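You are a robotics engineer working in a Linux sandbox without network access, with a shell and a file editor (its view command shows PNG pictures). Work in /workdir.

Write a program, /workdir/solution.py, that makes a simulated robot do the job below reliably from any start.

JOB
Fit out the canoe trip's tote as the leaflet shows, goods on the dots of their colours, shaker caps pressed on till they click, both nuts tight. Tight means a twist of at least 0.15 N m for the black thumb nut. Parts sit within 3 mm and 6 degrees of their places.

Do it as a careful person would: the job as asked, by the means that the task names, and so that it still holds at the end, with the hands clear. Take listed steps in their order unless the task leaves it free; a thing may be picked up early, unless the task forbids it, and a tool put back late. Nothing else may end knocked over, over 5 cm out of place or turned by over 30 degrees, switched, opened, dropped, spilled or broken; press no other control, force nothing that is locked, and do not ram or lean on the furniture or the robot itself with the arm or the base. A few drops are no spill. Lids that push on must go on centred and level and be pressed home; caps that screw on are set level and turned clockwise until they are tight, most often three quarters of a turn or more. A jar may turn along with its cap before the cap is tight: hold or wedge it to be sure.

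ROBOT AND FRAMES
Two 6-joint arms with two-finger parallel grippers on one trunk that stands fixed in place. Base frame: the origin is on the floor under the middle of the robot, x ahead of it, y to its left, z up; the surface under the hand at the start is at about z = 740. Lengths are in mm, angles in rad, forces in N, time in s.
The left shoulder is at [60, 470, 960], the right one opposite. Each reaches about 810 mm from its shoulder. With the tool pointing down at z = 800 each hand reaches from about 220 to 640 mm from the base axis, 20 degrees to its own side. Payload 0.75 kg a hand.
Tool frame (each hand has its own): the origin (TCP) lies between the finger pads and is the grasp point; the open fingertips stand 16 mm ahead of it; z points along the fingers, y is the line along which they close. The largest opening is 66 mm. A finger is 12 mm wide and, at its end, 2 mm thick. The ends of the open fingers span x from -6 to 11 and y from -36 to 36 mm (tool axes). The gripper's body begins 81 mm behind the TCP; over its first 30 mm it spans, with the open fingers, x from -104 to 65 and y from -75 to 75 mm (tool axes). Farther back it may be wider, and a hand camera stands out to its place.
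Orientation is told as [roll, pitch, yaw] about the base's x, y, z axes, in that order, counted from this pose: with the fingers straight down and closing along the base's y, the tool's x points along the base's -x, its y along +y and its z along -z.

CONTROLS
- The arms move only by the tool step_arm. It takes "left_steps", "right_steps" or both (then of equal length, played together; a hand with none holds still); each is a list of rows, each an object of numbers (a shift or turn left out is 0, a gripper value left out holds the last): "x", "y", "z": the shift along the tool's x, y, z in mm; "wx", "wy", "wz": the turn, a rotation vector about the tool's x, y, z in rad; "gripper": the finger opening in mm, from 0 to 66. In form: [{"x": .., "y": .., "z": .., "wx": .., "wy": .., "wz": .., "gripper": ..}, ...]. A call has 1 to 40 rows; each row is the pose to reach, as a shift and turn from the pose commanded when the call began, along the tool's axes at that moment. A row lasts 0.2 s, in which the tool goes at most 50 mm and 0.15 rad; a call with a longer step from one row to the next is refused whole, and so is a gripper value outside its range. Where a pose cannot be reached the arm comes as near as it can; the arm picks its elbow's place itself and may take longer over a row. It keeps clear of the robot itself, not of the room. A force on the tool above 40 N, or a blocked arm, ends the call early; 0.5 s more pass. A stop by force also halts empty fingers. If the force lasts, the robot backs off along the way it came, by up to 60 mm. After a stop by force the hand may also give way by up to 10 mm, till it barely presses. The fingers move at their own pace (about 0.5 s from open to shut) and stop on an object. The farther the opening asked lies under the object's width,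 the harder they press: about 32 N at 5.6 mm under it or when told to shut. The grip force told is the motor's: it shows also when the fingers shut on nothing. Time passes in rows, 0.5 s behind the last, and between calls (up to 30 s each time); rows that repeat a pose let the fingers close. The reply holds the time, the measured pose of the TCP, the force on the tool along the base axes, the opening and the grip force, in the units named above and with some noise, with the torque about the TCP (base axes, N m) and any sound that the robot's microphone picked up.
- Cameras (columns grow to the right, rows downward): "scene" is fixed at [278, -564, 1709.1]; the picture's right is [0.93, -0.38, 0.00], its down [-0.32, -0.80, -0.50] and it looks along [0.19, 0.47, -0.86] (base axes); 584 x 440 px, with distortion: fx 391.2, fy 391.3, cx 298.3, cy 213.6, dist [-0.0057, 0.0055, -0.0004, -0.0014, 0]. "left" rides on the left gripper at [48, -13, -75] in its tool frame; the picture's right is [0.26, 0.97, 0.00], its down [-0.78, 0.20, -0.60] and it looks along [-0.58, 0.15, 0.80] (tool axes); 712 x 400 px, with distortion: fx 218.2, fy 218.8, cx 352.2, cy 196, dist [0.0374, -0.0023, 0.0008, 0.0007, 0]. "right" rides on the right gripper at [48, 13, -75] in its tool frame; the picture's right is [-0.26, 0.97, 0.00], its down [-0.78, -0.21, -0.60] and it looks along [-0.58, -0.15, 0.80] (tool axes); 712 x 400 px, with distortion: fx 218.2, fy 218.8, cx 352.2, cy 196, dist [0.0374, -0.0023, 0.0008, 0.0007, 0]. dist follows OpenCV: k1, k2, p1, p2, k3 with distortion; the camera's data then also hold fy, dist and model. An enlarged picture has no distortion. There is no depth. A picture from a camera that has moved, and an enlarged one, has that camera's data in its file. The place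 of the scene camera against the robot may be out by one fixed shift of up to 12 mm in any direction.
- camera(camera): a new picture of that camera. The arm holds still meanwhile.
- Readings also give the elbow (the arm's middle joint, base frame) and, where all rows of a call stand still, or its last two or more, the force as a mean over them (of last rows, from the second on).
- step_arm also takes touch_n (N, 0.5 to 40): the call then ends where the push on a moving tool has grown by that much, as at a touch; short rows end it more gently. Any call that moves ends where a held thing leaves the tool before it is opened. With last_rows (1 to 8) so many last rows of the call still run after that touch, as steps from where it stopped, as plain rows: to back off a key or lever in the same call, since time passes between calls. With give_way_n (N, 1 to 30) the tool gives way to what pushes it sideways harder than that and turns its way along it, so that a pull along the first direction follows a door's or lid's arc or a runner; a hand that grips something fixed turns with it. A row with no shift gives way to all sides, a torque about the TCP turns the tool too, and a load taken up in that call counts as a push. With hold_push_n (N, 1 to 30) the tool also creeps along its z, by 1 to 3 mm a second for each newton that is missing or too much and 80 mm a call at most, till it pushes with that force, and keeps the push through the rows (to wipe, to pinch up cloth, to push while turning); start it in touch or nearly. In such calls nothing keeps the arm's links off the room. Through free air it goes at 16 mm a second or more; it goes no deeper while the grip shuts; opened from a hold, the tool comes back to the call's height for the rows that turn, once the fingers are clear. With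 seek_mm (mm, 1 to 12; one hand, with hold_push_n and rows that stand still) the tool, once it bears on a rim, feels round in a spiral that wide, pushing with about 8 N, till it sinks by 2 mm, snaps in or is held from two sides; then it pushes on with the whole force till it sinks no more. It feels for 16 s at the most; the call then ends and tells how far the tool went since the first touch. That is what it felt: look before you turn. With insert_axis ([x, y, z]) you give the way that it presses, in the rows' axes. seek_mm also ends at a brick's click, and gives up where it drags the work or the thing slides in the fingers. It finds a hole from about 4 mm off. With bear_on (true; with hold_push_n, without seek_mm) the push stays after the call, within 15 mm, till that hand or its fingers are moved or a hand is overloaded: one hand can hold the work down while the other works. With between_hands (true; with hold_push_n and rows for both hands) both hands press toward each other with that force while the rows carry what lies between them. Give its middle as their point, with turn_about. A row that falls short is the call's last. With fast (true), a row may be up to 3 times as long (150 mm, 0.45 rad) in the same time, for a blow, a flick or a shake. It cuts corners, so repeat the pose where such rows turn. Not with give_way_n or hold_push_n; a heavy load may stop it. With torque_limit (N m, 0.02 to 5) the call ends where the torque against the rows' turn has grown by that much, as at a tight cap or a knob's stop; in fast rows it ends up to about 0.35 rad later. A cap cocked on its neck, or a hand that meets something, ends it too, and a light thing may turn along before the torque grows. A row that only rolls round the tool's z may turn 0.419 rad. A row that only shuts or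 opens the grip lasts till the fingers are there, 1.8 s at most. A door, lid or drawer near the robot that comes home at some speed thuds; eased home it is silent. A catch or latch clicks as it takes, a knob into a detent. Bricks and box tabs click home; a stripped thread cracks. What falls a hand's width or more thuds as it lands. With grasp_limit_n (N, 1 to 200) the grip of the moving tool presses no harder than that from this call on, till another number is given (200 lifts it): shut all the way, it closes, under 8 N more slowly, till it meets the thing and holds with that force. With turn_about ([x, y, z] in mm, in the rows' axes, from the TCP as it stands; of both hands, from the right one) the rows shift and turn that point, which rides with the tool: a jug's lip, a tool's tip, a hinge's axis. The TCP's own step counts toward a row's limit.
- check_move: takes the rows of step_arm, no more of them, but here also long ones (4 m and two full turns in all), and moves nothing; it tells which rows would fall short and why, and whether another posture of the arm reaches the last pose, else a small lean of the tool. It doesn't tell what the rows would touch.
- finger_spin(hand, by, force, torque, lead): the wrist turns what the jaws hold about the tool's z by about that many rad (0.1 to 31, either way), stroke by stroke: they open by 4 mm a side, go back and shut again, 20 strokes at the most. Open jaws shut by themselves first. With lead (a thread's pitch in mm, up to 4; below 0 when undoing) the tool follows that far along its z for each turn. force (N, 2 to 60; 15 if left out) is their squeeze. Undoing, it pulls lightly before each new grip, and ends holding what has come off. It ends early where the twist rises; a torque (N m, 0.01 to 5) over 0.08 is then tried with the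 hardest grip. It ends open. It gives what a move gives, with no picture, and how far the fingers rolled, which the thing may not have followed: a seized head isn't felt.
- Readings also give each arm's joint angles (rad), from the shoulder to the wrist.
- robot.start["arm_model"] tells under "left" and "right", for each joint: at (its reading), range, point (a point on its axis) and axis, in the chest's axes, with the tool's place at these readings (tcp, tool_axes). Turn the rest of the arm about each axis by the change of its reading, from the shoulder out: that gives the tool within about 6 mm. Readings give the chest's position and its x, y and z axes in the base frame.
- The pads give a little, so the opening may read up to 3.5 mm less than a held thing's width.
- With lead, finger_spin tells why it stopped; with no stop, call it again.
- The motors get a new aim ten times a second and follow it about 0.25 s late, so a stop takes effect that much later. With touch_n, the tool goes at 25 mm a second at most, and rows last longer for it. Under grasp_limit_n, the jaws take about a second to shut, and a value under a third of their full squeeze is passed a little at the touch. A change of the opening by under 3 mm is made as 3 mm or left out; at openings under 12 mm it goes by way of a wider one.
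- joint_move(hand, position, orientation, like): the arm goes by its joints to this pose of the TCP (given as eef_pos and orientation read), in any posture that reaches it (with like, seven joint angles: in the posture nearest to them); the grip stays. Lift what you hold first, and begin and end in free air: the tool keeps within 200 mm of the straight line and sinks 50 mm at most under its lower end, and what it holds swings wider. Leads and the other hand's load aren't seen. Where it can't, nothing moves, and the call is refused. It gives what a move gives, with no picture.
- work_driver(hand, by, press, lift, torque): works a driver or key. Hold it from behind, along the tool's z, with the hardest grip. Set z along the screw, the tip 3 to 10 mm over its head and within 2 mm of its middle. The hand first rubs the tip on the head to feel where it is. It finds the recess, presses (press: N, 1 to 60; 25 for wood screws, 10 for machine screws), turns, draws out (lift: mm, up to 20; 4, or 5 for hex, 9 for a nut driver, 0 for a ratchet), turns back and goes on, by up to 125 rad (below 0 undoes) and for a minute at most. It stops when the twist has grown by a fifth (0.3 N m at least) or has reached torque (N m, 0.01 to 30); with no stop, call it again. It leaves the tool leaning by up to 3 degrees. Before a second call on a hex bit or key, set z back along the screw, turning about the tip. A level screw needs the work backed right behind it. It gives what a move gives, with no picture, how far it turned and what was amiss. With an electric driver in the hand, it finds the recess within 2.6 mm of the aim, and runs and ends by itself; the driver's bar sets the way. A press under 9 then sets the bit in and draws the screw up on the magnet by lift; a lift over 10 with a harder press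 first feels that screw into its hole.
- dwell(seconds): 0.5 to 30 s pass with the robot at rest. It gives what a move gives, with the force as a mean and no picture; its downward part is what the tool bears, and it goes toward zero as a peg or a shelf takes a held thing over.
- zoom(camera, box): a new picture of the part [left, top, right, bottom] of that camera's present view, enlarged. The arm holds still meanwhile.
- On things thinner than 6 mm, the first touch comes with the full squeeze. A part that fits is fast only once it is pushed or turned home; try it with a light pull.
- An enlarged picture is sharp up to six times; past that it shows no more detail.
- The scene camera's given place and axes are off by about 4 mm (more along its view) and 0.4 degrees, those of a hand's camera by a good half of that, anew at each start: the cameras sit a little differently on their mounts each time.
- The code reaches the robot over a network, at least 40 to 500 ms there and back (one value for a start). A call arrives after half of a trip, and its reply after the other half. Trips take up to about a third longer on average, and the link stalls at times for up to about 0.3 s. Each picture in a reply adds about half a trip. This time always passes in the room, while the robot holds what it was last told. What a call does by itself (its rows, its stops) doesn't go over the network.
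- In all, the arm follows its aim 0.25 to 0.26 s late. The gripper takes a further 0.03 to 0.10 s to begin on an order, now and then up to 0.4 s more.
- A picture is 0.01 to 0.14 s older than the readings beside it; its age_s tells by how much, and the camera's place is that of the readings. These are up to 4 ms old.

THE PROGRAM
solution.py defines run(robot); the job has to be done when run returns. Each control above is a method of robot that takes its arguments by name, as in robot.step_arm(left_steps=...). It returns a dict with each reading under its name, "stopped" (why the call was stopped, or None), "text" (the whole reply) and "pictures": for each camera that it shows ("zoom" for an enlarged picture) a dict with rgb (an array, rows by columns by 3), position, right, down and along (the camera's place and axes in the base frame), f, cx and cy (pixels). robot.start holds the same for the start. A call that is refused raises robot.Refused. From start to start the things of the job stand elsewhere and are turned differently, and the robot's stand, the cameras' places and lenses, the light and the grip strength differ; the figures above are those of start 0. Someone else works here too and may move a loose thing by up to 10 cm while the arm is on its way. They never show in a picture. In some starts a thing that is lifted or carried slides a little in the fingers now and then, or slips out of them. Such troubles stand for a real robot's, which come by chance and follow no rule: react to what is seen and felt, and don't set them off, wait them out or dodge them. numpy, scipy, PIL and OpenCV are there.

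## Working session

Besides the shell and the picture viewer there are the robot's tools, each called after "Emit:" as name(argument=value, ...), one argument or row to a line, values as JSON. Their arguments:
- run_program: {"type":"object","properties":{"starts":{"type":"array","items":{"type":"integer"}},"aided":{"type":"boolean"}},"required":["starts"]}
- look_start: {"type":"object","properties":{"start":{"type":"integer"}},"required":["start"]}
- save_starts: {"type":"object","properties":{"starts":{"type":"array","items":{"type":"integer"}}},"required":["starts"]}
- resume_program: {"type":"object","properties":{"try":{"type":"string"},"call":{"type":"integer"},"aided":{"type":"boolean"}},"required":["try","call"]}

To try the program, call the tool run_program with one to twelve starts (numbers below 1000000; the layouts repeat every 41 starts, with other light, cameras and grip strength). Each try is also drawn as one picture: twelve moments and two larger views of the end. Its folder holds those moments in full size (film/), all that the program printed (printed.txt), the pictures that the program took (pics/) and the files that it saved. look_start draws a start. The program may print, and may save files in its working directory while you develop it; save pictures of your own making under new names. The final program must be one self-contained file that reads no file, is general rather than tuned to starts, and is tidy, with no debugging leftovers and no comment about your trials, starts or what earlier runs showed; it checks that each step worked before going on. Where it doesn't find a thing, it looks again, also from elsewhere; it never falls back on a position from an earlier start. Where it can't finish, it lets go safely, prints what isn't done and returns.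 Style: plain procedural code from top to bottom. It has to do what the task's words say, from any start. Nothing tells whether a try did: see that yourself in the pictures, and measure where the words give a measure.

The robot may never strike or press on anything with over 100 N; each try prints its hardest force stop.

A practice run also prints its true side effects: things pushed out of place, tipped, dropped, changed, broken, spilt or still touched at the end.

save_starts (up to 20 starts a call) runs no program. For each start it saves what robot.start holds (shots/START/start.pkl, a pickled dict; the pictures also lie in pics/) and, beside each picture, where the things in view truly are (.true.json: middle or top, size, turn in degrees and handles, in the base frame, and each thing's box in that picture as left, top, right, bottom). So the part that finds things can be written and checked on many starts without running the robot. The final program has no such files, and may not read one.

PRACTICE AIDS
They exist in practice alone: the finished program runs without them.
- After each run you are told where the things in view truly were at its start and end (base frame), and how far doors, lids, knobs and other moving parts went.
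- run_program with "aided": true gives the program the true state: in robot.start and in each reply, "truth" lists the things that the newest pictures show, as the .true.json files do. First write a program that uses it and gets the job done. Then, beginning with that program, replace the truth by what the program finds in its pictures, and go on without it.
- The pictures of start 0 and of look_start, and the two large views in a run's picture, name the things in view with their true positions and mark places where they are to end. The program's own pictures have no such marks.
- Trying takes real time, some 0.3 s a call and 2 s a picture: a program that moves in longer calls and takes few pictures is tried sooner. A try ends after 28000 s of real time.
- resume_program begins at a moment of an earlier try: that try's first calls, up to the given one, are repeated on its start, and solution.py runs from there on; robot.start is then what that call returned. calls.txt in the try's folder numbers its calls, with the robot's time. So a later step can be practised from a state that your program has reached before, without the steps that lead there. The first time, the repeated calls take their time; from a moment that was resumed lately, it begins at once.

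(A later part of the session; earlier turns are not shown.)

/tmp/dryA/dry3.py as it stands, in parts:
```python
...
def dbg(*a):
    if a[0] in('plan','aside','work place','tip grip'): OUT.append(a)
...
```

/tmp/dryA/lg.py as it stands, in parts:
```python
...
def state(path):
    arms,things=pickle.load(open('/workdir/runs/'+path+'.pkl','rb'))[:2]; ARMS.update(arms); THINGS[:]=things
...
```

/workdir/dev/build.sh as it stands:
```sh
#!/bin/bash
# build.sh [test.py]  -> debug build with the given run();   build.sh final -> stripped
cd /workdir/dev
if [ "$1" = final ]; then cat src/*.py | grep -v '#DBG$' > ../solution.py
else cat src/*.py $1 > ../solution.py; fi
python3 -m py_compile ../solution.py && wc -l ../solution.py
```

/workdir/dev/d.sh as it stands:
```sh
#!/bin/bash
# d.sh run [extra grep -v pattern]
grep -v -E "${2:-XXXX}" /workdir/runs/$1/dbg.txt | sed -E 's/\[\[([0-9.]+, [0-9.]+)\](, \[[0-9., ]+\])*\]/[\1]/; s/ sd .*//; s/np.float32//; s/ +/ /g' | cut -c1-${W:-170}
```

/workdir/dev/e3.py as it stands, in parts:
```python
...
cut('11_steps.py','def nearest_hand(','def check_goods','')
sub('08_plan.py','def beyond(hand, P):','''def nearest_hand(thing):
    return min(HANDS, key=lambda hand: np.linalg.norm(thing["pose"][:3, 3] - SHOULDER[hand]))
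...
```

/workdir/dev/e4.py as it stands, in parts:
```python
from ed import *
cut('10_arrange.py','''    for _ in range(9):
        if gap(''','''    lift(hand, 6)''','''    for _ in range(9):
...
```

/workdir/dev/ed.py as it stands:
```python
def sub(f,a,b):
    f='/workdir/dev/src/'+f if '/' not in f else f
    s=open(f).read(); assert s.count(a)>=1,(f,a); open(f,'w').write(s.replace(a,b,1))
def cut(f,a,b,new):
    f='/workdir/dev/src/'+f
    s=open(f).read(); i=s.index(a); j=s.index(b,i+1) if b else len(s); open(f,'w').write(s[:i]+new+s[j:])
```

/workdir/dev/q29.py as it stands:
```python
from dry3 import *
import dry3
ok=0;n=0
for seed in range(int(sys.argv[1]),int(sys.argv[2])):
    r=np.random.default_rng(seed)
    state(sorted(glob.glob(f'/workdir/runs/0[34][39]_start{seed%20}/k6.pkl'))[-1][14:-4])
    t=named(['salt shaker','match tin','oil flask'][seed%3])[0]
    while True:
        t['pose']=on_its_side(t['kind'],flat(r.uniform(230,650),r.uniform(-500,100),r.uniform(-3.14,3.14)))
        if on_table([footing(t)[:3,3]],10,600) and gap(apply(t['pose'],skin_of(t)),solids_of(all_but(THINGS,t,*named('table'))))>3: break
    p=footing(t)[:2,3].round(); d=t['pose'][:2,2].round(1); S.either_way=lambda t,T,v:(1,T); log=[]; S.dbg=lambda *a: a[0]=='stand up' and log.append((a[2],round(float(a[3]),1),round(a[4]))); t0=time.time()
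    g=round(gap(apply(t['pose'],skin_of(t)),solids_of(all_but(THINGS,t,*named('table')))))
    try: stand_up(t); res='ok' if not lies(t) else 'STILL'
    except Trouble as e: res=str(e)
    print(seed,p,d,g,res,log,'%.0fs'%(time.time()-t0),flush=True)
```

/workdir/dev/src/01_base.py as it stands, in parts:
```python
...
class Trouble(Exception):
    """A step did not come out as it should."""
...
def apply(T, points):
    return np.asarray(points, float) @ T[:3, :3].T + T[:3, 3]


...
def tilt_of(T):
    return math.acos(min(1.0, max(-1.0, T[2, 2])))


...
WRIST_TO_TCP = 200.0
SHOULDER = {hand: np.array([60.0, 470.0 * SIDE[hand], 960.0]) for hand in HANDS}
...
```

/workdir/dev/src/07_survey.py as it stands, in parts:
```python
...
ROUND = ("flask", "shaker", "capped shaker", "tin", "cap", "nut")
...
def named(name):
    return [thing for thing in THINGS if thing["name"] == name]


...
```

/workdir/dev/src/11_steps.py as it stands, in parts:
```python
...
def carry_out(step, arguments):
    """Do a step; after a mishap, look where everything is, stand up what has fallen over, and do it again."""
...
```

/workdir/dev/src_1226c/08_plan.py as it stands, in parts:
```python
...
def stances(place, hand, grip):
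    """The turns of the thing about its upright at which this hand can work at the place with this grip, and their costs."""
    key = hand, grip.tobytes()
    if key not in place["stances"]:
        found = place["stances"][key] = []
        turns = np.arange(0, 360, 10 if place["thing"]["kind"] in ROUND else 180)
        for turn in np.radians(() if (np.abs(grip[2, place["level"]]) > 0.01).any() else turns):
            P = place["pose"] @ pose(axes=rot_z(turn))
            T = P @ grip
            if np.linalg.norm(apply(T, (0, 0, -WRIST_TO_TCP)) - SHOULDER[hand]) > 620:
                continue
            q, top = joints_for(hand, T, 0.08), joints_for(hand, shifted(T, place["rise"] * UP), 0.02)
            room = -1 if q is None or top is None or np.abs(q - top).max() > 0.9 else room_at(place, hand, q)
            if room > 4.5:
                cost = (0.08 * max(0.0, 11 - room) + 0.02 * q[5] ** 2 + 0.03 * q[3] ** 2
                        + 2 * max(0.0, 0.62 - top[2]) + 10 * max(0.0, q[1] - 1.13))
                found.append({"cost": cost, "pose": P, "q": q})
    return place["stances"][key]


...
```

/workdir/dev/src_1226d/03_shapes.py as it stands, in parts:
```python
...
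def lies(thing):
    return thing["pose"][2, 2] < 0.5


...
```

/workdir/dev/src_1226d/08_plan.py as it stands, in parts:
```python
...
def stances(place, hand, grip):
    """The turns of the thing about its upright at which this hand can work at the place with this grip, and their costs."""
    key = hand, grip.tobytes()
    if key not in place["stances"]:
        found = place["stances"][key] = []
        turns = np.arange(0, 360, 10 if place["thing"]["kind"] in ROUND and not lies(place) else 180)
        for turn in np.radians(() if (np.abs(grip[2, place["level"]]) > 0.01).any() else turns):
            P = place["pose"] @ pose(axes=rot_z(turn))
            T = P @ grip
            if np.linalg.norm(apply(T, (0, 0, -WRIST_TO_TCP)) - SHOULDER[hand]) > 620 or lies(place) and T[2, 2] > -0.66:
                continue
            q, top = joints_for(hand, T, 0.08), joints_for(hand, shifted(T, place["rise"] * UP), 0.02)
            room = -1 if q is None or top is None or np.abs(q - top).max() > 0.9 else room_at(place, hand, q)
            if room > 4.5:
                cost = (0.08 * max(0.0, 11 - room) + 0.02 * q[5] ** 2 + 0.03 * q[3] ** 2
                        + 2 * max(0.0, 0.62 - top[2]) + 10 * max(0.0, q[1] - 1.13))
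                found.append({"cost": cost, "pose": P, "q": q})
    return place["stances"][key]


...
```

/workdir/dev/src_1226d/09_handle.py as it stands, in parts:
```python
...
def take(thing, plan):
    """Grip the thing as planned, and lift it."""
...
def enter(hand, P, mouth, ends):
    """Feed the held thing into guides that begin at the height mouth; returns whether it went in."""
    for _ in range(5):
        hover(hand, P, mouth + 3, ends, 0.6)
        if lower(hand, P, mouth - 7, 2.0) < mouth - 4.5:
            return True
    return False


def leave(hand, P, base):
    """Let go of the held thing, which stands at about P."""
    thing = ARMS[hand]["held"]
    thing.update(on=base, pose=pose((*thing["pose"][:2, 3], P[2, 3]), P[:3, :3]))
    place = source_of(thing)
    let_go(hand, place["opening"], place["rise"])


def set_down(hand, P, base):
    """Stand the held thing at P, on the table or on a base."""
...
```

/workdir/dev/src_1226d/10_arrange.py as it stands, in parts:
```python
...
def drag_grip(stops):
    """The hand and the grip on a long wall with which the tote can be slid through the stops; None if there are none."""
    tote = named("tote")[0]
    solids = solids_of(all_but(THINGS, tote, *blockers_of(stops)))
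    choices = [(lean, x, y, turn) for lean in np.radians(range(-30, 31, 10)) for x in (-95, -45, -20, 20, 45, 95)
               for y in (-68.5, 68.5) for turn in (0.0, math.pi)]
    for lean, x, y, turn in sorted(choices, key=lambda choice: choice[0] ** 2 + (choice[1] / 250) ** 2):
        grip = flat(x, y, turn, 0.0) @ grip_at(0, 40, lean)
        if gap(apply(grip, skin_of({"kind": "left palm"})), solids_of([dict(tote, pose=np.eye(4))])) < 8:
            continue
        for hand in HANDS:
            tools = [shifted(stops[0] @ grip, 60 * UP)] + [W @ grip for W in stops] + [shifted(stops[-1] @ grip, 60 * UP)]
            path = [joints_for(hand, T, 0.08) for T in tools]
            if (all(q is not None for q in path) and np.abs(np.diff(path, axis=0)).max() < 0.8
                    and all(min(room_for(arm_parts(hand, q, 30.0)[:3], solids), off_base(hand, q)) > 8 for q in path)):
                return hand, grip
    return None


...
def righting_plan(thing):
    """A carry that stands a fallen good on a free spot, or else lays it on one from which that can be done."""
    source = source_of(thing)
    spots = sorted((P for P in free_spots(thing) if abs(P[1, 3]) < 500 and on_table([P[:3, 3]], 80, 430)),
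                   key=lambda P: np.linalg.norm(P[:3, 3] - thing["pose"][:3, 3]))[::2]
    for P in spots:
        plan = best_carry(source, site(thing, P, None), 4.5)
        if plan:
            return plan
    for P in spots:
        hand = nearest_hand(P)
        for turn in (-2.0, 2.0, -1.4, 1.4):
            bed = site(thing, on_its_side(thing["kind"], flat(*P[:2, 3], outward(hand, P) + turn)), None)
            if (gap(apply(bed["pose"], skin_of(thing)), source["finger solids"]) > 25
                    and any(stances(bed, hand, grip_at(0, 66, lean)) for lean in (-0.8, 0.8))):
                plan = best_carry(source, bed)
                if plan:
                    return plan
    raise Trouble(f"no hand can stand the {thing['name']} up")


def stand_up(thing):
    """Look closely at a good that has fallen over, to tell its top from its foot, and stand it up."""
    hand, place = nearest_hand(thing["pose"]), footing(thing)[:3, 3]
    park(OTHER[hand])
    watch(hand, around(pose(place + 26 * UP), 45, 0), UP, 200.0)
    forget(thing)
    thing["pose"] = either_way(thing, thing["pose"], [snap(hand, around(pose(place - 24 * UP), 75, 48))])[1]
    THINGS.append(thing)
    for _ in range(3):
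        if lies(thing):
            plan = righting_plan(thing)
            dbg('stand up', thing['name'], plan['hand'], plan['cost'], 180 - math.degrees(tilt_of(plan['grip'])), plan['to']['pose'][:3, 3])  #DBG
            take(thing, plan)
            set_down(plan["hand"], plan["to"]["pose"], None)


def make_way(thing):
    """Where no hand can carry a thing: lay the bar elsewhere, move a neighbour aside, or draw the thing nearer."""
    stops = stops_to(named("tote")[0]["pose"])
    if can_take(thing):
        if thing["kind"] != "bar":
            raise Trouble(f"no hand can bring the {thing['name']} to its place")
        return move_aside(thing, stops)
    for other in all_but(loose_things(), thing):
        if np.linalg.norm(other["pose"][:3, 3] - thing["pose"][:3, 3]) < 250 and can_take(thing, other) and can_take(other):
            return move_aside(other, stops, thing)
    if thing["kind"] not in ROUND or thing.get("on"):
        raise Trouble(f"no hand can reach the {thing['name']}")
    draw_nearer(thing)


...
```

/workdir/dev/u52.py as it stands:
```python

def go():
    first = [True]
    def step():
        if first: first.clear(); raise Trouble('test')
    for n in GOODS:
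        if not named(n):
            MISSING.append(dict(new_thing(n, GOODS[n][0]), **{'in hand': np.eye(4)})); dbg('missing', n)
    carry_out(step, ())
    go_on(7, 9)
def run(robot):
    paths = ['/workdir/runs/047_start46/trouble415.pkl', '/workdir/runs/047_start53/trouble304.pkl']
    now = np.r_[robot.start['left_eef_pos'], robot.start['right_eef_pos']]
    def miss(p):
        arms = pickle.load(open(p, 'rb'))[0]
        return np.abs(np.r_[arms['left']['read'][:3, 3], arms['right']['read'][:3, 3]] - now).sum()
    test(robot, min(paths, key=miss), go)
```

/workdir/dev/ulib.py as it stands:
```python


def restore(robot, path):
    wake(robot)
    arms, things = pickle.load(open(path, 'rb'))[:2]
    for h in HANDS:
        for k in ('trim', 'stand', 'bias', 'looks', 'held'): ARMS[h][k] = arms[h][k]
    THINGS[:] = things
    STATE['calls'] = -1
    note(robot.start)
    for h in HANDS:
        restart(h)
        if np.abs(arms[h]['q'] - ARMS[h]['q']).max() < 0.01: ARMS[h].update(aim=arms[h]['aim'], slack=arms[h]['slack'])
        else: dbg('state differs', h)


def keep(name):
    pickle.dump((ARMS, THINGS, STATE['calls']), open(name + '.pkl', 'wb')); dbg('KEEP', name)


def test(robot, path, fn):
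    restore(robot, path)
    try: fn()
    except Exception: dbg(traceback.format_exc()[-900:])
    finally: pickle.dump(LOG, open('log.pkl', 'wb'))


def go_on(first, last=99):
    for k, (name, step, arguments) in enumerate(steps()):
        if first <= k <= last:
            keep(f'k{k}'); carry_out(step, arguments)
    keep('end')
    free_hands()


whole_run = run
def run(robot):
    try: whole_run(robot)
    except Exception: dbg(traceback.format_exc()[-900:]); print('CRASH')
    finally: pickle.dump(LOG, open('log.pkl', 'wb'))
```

```bash
cd /workdir/dev; cat > e8.py <<'E'
from ed import *
sub('08_plan.py','''        turns = np.arange(0, 360, 10 if place["thing"]["kind"] in ROUND and not lies(place) else 180)
''','''        turns = np.arange(0, 360, 10 if place["thing"]["kind"] in ROUND else 180)
''')
sub('08_plan.py','''            if np.linalg.norm(apply(T, (0, 0, -WRIST_TO_TCP)) - SHOULDER[hand]) > 620 or lies(place) and T[2, 2] > -0.66:
                continue
''','''            if (np.linalg.norm(apply(T, (0, 0, -WRIST_TO_TCP)) - SHOULDER[hand]) > 620
                    or lies(place) and (T[2, 2] > -0.66 or abs(T[2, 1]) > 0.35)):
                continue
''')
sub('08_plan.py','''0.03 * q[3] ** 2
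''','''0.03 * q[3] ** 2 + 4 * lies(place) * T[2, 1] ** 2
''')
sub('10_arrange.py','''    """A carry that stands a fallen good on a free spot, or else lays it on one from which that can be done."""
''','''    """A carry that stands a fallen good on a free spot, or lays it on one where that can be done; else None."""
''')
sub('10_arrange.py','''    raise Trouble(f"no hand can stand the {thing['name']} up")
''','''    return None
''')
cut('10_arrange.py','''    for _ in range(3):
        if lies(thing):''','def make_way(','''    for _ in range(5):
        plan = righting_plan(thing)
        if plan is None:
            make_way(thing)
            continue
        dbg('stand up', thing['name'], plan['hand'], plan['cost'], 180 - math.degrees(tilt_of(plan['grip'])), plan['to']['pose'][:3, 3], (plan['from']['pose'] @ plan['grip'])[2, 1])  #DBG
        take(thing, plan)
        set_down(plan["hand"], plan["to"]["pose"], None)
        if not lies(thing):
            return
    raise Trouble(f"the {thing['name']} doesn't get upright")


''')
sub('10_arrange.py','''or thing.get("on"):
        raise Trouble(f"no hand can reach''','''or thing.get("on") or lies(thing):
        raise Trouble(f"no hand can reach''')
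E
python3 e8.py; ./build.sh ulib.py; cat > q37.py <<'E'
from dry3 import *
state('049_start53/trouble49'); t=named('oil flask')[0]
S.either_way=lambda t,T,v:(1,T); S.dbg=lambda *a: a[0] in ('stand up','aside') and print(a)
t0=time.time(); stand_up(t); print(lies(t),time.time()-t0)
E
python3 q37.py; (python3 q29.py 0 14 > /tmp/a1 &  python3 q29.py 14 28 > /tmp/a2; wait); cat /tmp/a1 /tmp/a2 | cut -c1-170
```

```text
2488 ../solution.py
('stand up', 'oil flask', 'left', np.float64(2.0231483154315675), 120.0, array([520.19374251, 131.23072859, 764.        ]), np.float64(-0.3420201433278378))
('stand up', 'oil flask', 'left', np.float64(2.912498720190279), 48.00000000000003, array([532.0281017 , 124.66552073, 740.        ]), np.float64(-0.3420201433256686))
False 1.59765625
0 [ 498. -338.] [-1.  -0.3] 10 ok [('right', 0.8, 96), ('right', 1.8, 42)] 3s
1 [ 578. -254.] [1.  0.3] 5 ok [('right', 1.4, 90), ('right', 2.2, 48)] 2s
2 [ 309. -467.] [ 0.2 -1. ] 30 ok [('right', 1.8, 42)] 1s
3 [ 475. -444.] [ 0.9 -0.4] 9 ok [('right', 1.3, 108), ('right', 1.8, 42)] 5s
4 [ 626. -193.] [-1.   0.2] 16 ok [('right', 4.5, 63)] 3s
5 [568. -15.] [1.  0.1] 6 ok [('right', 2.1, 102), ('right', 1.8, 42)] 9s
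6 [ 560. -471.] [-0.3 -1. ] 8 ok [('right', 1.7, 42)] 1s
7 [ 297. -132.] [-1.  -0.3] 7 ok [('right', 4.5, 63)] 2s
8 [ 293. -277.] [ 0.2 -1. ] 10 ok [('right', 1.9, 42)] 1s
9 [ 596. -328.] [0.8 0.6] 14 ok [('right', 0.8, 84), ('right', 1.8, 42)] 2s
10 [632.  -5.] [ 0.5 -0.9] 4 ok [('left', 2.9, 132), ('left', 2.8, 48)] 9s
11 [ 284. -200.] [0.8 0.6] 29 ok [('right', 4.4, 60)] 2s
12 [ 590. -498.] [1.  0.3] 30 ok [('right', 0.2, 90), ('right', 1.8, 42)] 1s
13 [ 488. -498.] [-0.8  0.5] 22 ok [('right', 0.1, 90), ('right', 1.7, 42)] 1s
14 [550. -70.] [ 1.  -0.2] 8 ok [('right', 1.8, 102), ('right', 2.4, 48)] 3s
15 [ 249. -157.] [-0.6 -0.8] 30 ok [('right', 0.2, 96), ('right', 1.8, 42)] 3s
16 [ 468. -242.] [-0.8 -0.6] 4 ok [('right', 0.2, 90), ('right', 2.4, 48)] 6s
17 [ 585. -403.] [0.9 0.4] 13 ok [('right', 0.3, 90), ('right', 1.8, 42)] 2s
18 [ 501. -154.] [ 1.  -0.2] 16 ok [('right', 0.2, 90), ('right', 3.0, 48)] 7s
19 [ 558. -177.] [ 0.4 -0.9] 9 ok [('right', 1.3, 84), ('right', 3.0, 48)] 2s
20 [569. -12.] [-1. -0.] 26 ok [('right', 2.7, 48)] 1s
21 [ 558. -136.] [0.3 1. ] 10 ok [('right', 1.1, 96), ('right', 2.2, 48)] 3s
22 [ 384. -380.] [-0.8 -0.5] 9 ok [('right', 0.3, 90), ('right', 1.8, 42)] 2s
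23 [ 521. -115.] [-0.7 -0.7] 8 ok [('right', 0.7, 78), ('right', 2.4, 48)] 3s
24 [ 443. -161.] [0.9 0.4] 30 ok [('right', 0.7, 102), ('right', 1.8, 42)] 11s
25 [ 298. -500.] [-0.2 -1. ] 30 ok [('right', 1.8, 42)] 1s
26 [615. -63.] [-0.9  0.4] 30 ok [('right', 4.4, 60)] 0s
27 [ 234. -381.] [ 0.3 -1. ] 30 ok [('right', 1.9, 42)] 1s
```

```bash
cd /workdir/dev; sed -i 's/go_on(7, 9)/go_on(7, 8)/' u52.py; ./build.sh "ulib.py u52.py"
```

```text
2505 ../solution.py
```

Emit:
resume_program(
  try="047_start53",
  call=305,
)

```text
start 53: the program ran to its end; ended at 880 s after 183 calls; force stops 0; side effects: none; picture: runs/050_start53/film.png
truly, at the start (base frame, mm): plywood tote middle [469.0, 68.0, 828.0], turned -87.0 degrees; long divider middle [470.0, 270.0, 778.0], turned 0.0 degrees; short divider middle [470.0, 310.0, 778.0], turned 0.0 degrees; short divider middle [470.0, 350.0, 778.0], turned 0.0 degrees; short divider middle [470.0, 390.0, 778.0], turned 0.0 degrees; salt shaker middle [697.0, -292.0, 782.0], turned 139.0 degrees; pepper shaker middle [502.0, -137.0, 782.0], turned -18.0 degrees; cinnamon shaker middle [527.0, -345.0, 782.0], turned 1.0 degrees; chili shaker middle [430.0, -216.0, 782.0], turned -42.0 degrees; oil flask middle [640.0, -405.0, 797.0], turned -147.0 degrees; syrup flask middle [621.0, -91.0, 797.0], turned 72.0 degrees; soap flask middle [612.0, -181.0, 797.0], turned 87.0 degrees; match tin middle [602.0, 29.0, 787.0], turned -30.0 degrees; carrying bar middle [334.0, 13.0, 748.0], turned -85.0 degrees; shaker cap middle [353.0, -206.0, 747.0], turned -79.0 degrees; shaker cap middle [424.0, -332.0, 747.0], turned -65.0 degrees
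truly, at the end (base frame, mm): plywood tote middle [371.0, 45.0, 828.0], turned -90.0 degrees; long divider middle [371.0, 45.0, 779.0], turned -90.0 degrees; short divider middle [371.0, -21.0, 779.0], turned 0.0 degrees; short divider middle [372.0, 45.0, 779.0], turned 0.0 degrees; short divider middle [371.0, 111.0, 779.0], turned 0.0 degrees; salt shaker middle [697.0, -292.0, 782.0], turned 139.0 degrees; pepper shaker middle [502.0, -137.0, 782.0], turned -18.0 degrees; cinnamon shaker middle [527.0, -345.0, 782.0], turned 1.0 degrees; chili shaker middle [430.0, -216.0, 782.0], turned -42.0 degrees; oil flask middle [405.0, 143.0, 806.0], turned -14.0 degrees; syrup flask middle [405.0, 78.0, 806.0], turned 111.0 degrees; soap flask middle [405.0, 11.0, 806.0], turned 116.0 degrees; match tin middle [404.0, -54.0, 796.0], turned -30.0 degrees; carrying bar middle [457.0, 526.0, 748.0], turned 0.0 degrees; shaker cap middle [353.0, -206.0, 747.0], turned -79.0 degrees; shaker cap middle [424.0, -332.0, 747.0], turned -65.0 degrees
Mishap: test.
Mishap: the right hand was stopped on its way.
```

```bash
cd /workdir/dev; W=200 ./d.sh 050_start53 "search\|either\|settle" | head -40
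```

```text
[0 542s] TROUBLE test ['carry_out', 'step']
[0 542s] KEEP trouble-1
[3 545s] held oil flask [0.75, 328.0] 0.0 slid [-0.27, 0.17, 0.45, 0.16, -0.5, -0.04] base [-0.27, 0.17, 0.45, 0.16, -0.5, -0.04]
[5 552s] held oil flask [0.76, 331.0] 0.0 slid [0.4, 0.2, -0.15, -0.14, 0.37, 0.05] base [0.4, 0.2, -0.15, -0.14, 0.37, 0.05]
[7 557s] settle right 2 1.31 [1.15]
[8 558s] lower -3 [1.28, -0.86, -0.22, -0.4, -0.26, -0.27] [1.3, -0.1, 4.1]
[54 616s] search bar 0.0 [0.7400000095367432]
[54 616s] search flask 0.0 [0.6700000166893005]
[54 616s] search shaker 0.0 [0.75, 0.72, 0.69, 0.68]
[54 616s] search tin 0.0 [0.699999988079071]
[54 616s] search cap 0.0 [0.7900000214576721, 0.7799999713897705, 0.7699999809265137, 0.7599999904632568]
[54 616s] search nut 0.0 [0.6899999976158142, 0.6800000071525574]
[54 616s] KEEP k7
[54 616s] plan oil flask right 1.26 36.0 True [506.84, 74.76, 740.0]
[56 632s] fit oil flask 0.79 333 moved [-0.59, -0.59, 0.9, -0.09, 0.09, 0.0]
[59 638s] settle right 2 0.49 [-0.4]
[60 640s] gripped oil flask 48.0 [0.81, 0.17, 1.09, 0.36, 0.03, 0.21]
[62 644s] !! right ['stopped in row 5 (right hand): the held thing left the tool; the commanded pose is now the measured one']
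[62 644s] TROUBLE the right hand was stopped on its way ['carry_out', 'put_good', 'fetch', 'set_down', 'travel', 'follow']
[62 644s] KEEP trouble61
[107 698s] search bar 0.0 [0.7400000095367432]
[107 698s] search flask 0.0 [0.6800000071525574]
[107 698s] search shaker 0.0 [0.76, 0.73, 0.71, 0.67]
[107 698s] search tin 0.0 [0.7400000095367432]
[107 698s] search cap 0.0 [0.800000011920929, 0.7799999713897705, 0.7799999713897705, 0.7599999904632568]
[107 698s] search nut 0.0 [0.7099999785423279, 0.6899999976158142]
[107 698s] plan oil flask right 0.34 18.0 True [506.56, -0.24, 740.0]
[109 716s] fit oil flask 0.8 358 moved [-0.88, -0.37, 0.94, -0.07, 0.07, -0.0]
[112 721s] settle right 2 0.6 [-0.25]
[113 723s] gripped oil flask 47.7 [0.32, -0.17, 1.07, -0.05, 0.06, -0.11]
[116 732s] held oil flask [0.75, 331.0] 0.0 slid [0.21, 0.19, 0.14, 0.18, -0.26, -0.05] base [0.21, 0.19, 0.14, 0.18, -0.26, -0.05]
[119 740s] settle right 3 1.32 [1.46]
[120 741s] lower -3 [0.59, -0.3, 0.48, -0.24, -0.34, 0.24] [-3.2, -4.7, 3.5]
[122 744s] plan oil flask left 0.79 24.0 False [406.35, 142.58, 749.55]
[126 756s] fit oil flask 0.81 268 moved [-0.56, -0.28, 0.98, -0.05, 0.11, 0.0]
[132 768s] settle left 5 0.48 [1.12]
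[133 771s] gripped oil flask 48.0 [0.16, -0.28, -0.0, -0.02, 0.33, 0.05]
[137 783s] held oil flask [0.81, 243.0] 0.71 slid [0.3, 0.18, 0.47, 0.29, -0.44, 0.14] base [0.23, 0.9, -0.1, 0.07, -0.16, 0.01]
[141 790s] settle left 2 0.64 [-0.15]
[142 792s] lower -2.5 [0.68, 0.16, 1.37, 0.13, -0.04, -0.15] [0.6, -1.1, 6.3]
```

```bash
cd /workdir/dev; sed -n '300,308p;353,357p' /workdir/runs/049_start53/calls.txt;  sed -n '300,308p' /workdir/runs/050_start53/calls.txt; cat > u53.py <<'E'

def go():
    t = named('oil flask')[0]
    stand_up(t)
    go_on(7, 7)
def run(robot): test(robot, '/workdir/runs/049_start53/trouble49.pkl', go)
E
./build.sh "ulib.py u53.py"
```

```text
300 527.6 s zoom
301 529.2 s step_arm
302 531.2 s step_arm
303 533.4 s step_arm
304 535.2 s step_arm
305 542.0 s step_arm
306 543.4 s step_arm
307 544.7 s step_arm
308 546.1 s step_arm
353 602.1 s step_arm
354 635.7 s step_arm
355 635.8 s zoom
356 639.8 s step_arm
357 643.2 s step_arm
300 527.6 s zoom
301 529.2 s step_arm
302 531.2 s step_arm
303 533.4 s step_arm
304 535.2 s step_arm
305 542.2 s step_arm
306 543.4 s step_arm
307 544.7 s step_arm
308 544.8 s zoom
2494 ../solution.py
```

Emit:
resume_program(
  try="049_start53",
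  call=355,
)

```text
start 53: the program ran to its end; ended at 637 s after 2 calls; force stops 0; side effects: none; picture: runs/051_start53/film.png
truly, at the start (base frame, mm): plywood tote middle [469.0, 68.0, 828.0], turned -87.0 degrees; long divider middle [470.0, 270.0, 778.0], turned 0.0 degrees; short divider middle [470.0, 310.0, 778.0], turned 0.0 degrees; short divider middle [470.0, 350.0, 778.0], turned 0.0 degrees; short divider middle [470.0, 390.0, 778.0], turned 0.0 degrees; salt shaker middle [697.0, -292.0, 782.0], turned 139.0 degrees; pepper shaker middle [502.0, -137.0, 782.0], turned -18.0 degrees; cinnamon shaker middle [527.0, -345.0, 782.0], turned 1.0 degrees; chili shaker middle [430.0, -216.0, 782.0], turned -42.0 degrees; oil flask middle [640.0, -405.0, 797.0], turned -147.0 degrees; syrup flask middle [621.0, -91.0, 797.0], turned 72.0 degrees; soap flask middle [612.0, -181.0, 797.0], turned 87.0 degrees; match tin middle [602.0, 29.0, 787.0], turned -30.0 degrees; carrying bar middle [334.0, 13.0, 748.0], turned -85.0 degrees; shaker cap middle [353.0, -206.0, 747.0], turned -79.0 degrees; shaker cap middle [424.0, -332.0, 747.0], turned -65.0 degrees
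truly, at the end (base frame, mm): plywood tote middle [371.0, 45.0, 828.0], turned -90.0 degrees; long divider middle [371.0, 45.0, 779.0], turned -90.0 degrees; short divider middle [371.0, -21.0, 779.0], turned 0.0 degrees; short divider middle [372.0, 45.0, 779.0], turned 0.0 degrees; short divider middle [371.0, 111.0, 779.0], turned 0.0 degrees; salt shaker middle [697.0, -292.0, 782.0], turned 139.0 degrees; pepper shaker middle [502.0, -137.0, 782.0], turned -18.0 degrees; chili shaker middle [430.0, -216.0, 782.0], turned -42.0 degrees; oil flask middle [566.0, -57.0, 765.0], turned -132.0 degrees; syrup flask middle [405.0, 78.0, 806.0], turned 111.0 degrees; soap flask middle [405.0, 11.0, 806.0], turned 116.0 degrees; match tin middle [602.0, 29.0, 787.0], turned -30.0 degrees; carrying bar middle [457.0, 526.0, 748.0], turned 0.0 degrees; shaker cap middle [353.0, -206.0, 747.0], turned -79.0 degrees; black thumb nut middle [329.0, 387.0, 747.0], turned 28.0 degrees; black thumb nut middle [506.0, 483.0, 747.0], turned 101.0 degrees
```

```bash
cd /workdir/dev; W=200 ./d.sh 051_start53 "search" | head -30
```

```text
[0 636s] state differs left
[0 636s] state differs right
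[2 637s] either way oil flask 0.2 other 0.18 [638.52, -38.81] [-0.97, 0.23] 0.75
[2 637s] Traceback (most recent call last):
 File "solution.py", line 2471, in test
 try: fn()
 ~~^^
 File "solution.py", line 2492, in go
 stand_up(t)
 ~~~~~~~~^^^
 File "solution.py", line 2121, in stand_up
 make_way(thing)
 ~~~~~~~~^^^^^^^
 File "solution.py", line 2142, in make_way
 raise Trouble(f"no hand can reach the {thing['name']}")
<run_path>.Trouble: no hand can reach the oil flask
```

```bash
cd /workdir/dev; cat > u53.py <<'E'

def go():
    first = [True]
    def step():
        if first: first.clear(); raise Trouble('test')
    carry_out(step, ())
    go_on(7, 7)
def run(robot): test(robot, '/workdir/runs/049_start53/trouble49.pkl', go)
E
./build.sh "ulib.py u53.py"
```

```text
2496 ../solution.py
```

Emit:
resume_program(
  try="049_start53",
  call=355,
)

```text
start 53: the program ran to its end; ended at 970 s after 164 calls; force stops 0; side effects: none; picture: runs/052_start53/film.png
truly, at the start (base frame, mm): plywood tote middle [469.0, 68.0, 828.0], turned -87.0 degrees; long divider middle [470.0, 270.0, 778.0], turned 0.0 degrees; short divider middle [470.0, 310.0, 778.0], turned 0.0 degrees; short divider middle [470.0, 350.0, 778.0], turned 0.0 degrees; short divider middle [470.0, 390.0, 778.0], turned 0.0 degrees; salt shaker middle [697.0, -292.0, 782.0], turned 139.0 degrees; pepper shaker middle [502.0, -137.0, 782.0], turned -18.0 degrees; cinnamon shaker middle [527.0, -345.0, 782.0], turned 1.0 degrees; chili shaker middle [430.0, -216.0, 782.0], turned -42.0 degrees; oil flask middle [640.0, -405.0, 797.0], turned -147.0 degrees; syrup flask middle [621.0, -91.0, 797.0], turned 72.0 degrees; soap flask middle [612.0, -181.0, 797.0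], turned 87.0 degrees; match tin middle [602.0, 29.0, 787.0], turned -30.0 degrees; carrying bar middle [334.0, 13.0, 748.0], turned -85.0 degrees; shaker cap middle [353.0, -206.0, 747.0], turned -79.0 degrees; shaker cap middle [424.0, -332.0, 747.0], turned -65.0 degrees
truly, at the end (base frame, mm): plywood tote middle [371.0, 45.0, 828.0], turned -90.0 degrees; long divider middle [371.0, 45.0, 779.0], turned -90.0 degrees; short divider middle [371.0, -21.0, 779.0], turned 0.0 degrees; short divider middle [372.0, 45.0, 779.0], turned 0.0 degrees; short divider middle [371.0, 111.0, 779.0], turned 0.0 degrees; salt shaker middle [697.0, -292.0, 782.0], turned 139.0 degrees; pepper shaker middle [502.0, -137.0, 782.0], turned -18.0 degrees; cinnamon shaker middle [527.0, -345.0, 782.0], turned 1.0 degrees; chili shaker middle [430.0, -216.0, 782.0], turned -42.0 degrees; oil flask middle [405.0, 144.0, 806.0], turned -18.0 degrees; syrup flask middle [405.0, 78.0, 806.0], turned 111.0 degrees; soap flask middle [405.0, 11.0, 806.0], turned 116.0 degrees; match tin middle [602.0, 29.0, 787.0], turned -30.0 degrees; carrying bar middle [457.0, 526.0, 748.0], turned 0.0 degrees; shaker cap middle [353.0, -206.0, 747.0], turned -79.0 degrees; shaker cap middle [424.0, -332.0, 747.0], turned -65.0 degrees
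Mishap: test.
Mishap: the oil flask isn't where it was.
```

```bash
cd /workdir/dev; W=200 ./d.sh 052_start53 "search" | head -40
```

```text
[0 636s] state differs left
[0 636s] state differs right
[0 636s] TROUBLE test ['carry_out', 'step']
[0 636s] KEEP trouble-1
[44 690s] either way oil flask 0.78 other 0.53 [566.82, -58.12] [0.74, -0.67] 0.29
[44 690s] either way oil flask 0.34 other 0.22 [541.45, 481.85] [-1.0, 0.01] 0.75
[44 690s] either way oil flask 0.29 other 0.21 [286.79, 452.39] [-0.0, -1.0] 0.82
[44 690s] either way oil flask 0.31 other 0.15 [283.69, -549.95] [0.0, -1.0] 0.76
[44 690s] either way oil flask 0.29 other 0.21 [286.81, 450.55] [-0.0, -1.0] 0.89
[46 724s] either way oil flask 0.76 other 0.53 [566.16, -58.45] [0.75, -0.67] 0.24
[46 724s] stand up oil flask right 2.49 96.0 [630.15, -143.71, 764.0] 0.34
[48 730s] fit oil flask 0.67 299 moved [-0.11, 1.03, 0.4, 0.11, 0.16, 0.0]
[52 738s] settle right 3 0.3 [-0.85]
[53 740s] gripped oil flask 47.7 [0.21, -0.43, 0.88, 0.06, 0.23, -0.03]
[56 747s] held oil flask [0.63, 287.0] 0.0 slid [-0.52, 0.36, -0.06, 0.05, 0.65, 0.45] base [-0.52, 0.36, -0.06, 0.05, 0.65, 0.45]
[60 757s] settle right 4 0.94 [-0.74]
[61 758s] lower -3 [-0.93, 2.27, -0.76, -0.07, -0.11, 0.4] [-8.6, -6.3, 1.7]
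[63 762s] stand up oil flask right 2.93 48.0 [631.0, -150.71, 740.0] 0.34
[65 764s] fit oil flask 0.19 299 moved [-0.8, -2.82, -0.36, -0.07, 0.13, 0.0]
[65 764s] TROUBLE the oil flask isn't where it was ['carry_out', 'stand_up', 'take', 'grasp', 'fit_standing']
[65 764s] KEEP trouble64
[109 819s] either way oil flask 0.75 other 0.56 [653.44, -198.9] [-0.0, -1.0] 0.21
[109 819s] either way oil flask 0.38 other 0.28 [541.5, 481.54] [-1.0, 0.01] 0.7
[109 819s] either way oil flask 0.29 other 0.2 [286.94, 429.98] [-0.0, -1.0] 0.79
[109 819s] either way oil flask 0.3 other 0.15 [283.58, -528.19] [0.0, -1.0] 0.79
[109 819s] either way oil flask 0.29 other 0.19 [286.94, 430.78] [-0.0, -1.0] 0.79
[109 819s] either way oil flask 0.2 other 0.2 [399.25, 306.44] [0.01, -1.0] 0.65
[111 852s] either way oil flask 0.75 other 0.49 [652.24, -198.9] [0.0, -1.0] 0.33
[111 852s] stand up oil flask right 3.66 54.0 [656.0, -150.8, 740.0] 0.34
[113 859s] fit oil flask 0.66 270 moved [0.78, 0.04, 0.77, -0.01, -0.06, -0.0]
[116 865s] settle right 2 0.59 [0.37]
[117 867s] gripped oil flask 48.0 [-0.37, 0.47, 0.49, -0.08, -0.18, -0.35]
[120 875s] held oil flask [0.79, 248.0] 0.0 slid [0.48, 0.44, -0.29, 0.2, -0.66, -0.24] base [0.48, 0.44, -0.29, 0.2, -0.66, -0.24]
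[122 880s] settle right 2 1.19 [0.31]
[123 881s] lower -3 [2.62, 1.87, 0.54, 0.07, -0.5, 0.19] [-5.5, -5.7, 2.1]
[125 884s] KEEP k7
[125 884s] plan oil flask right 1.27 36.0 True [506.84, 74.76, 740.0]
[127 891s] fit oil flask 0.82 354 moved [-1.99, 1.21, 0.77, -0.06, 0.09, 0.0]
[131 899s] settle right 3 0.23 [0.13]
[132 901s] gripped oil flask 48.0 [-1.13, 0.3, 0.72, -0.0, -0.33, 0.48]
```

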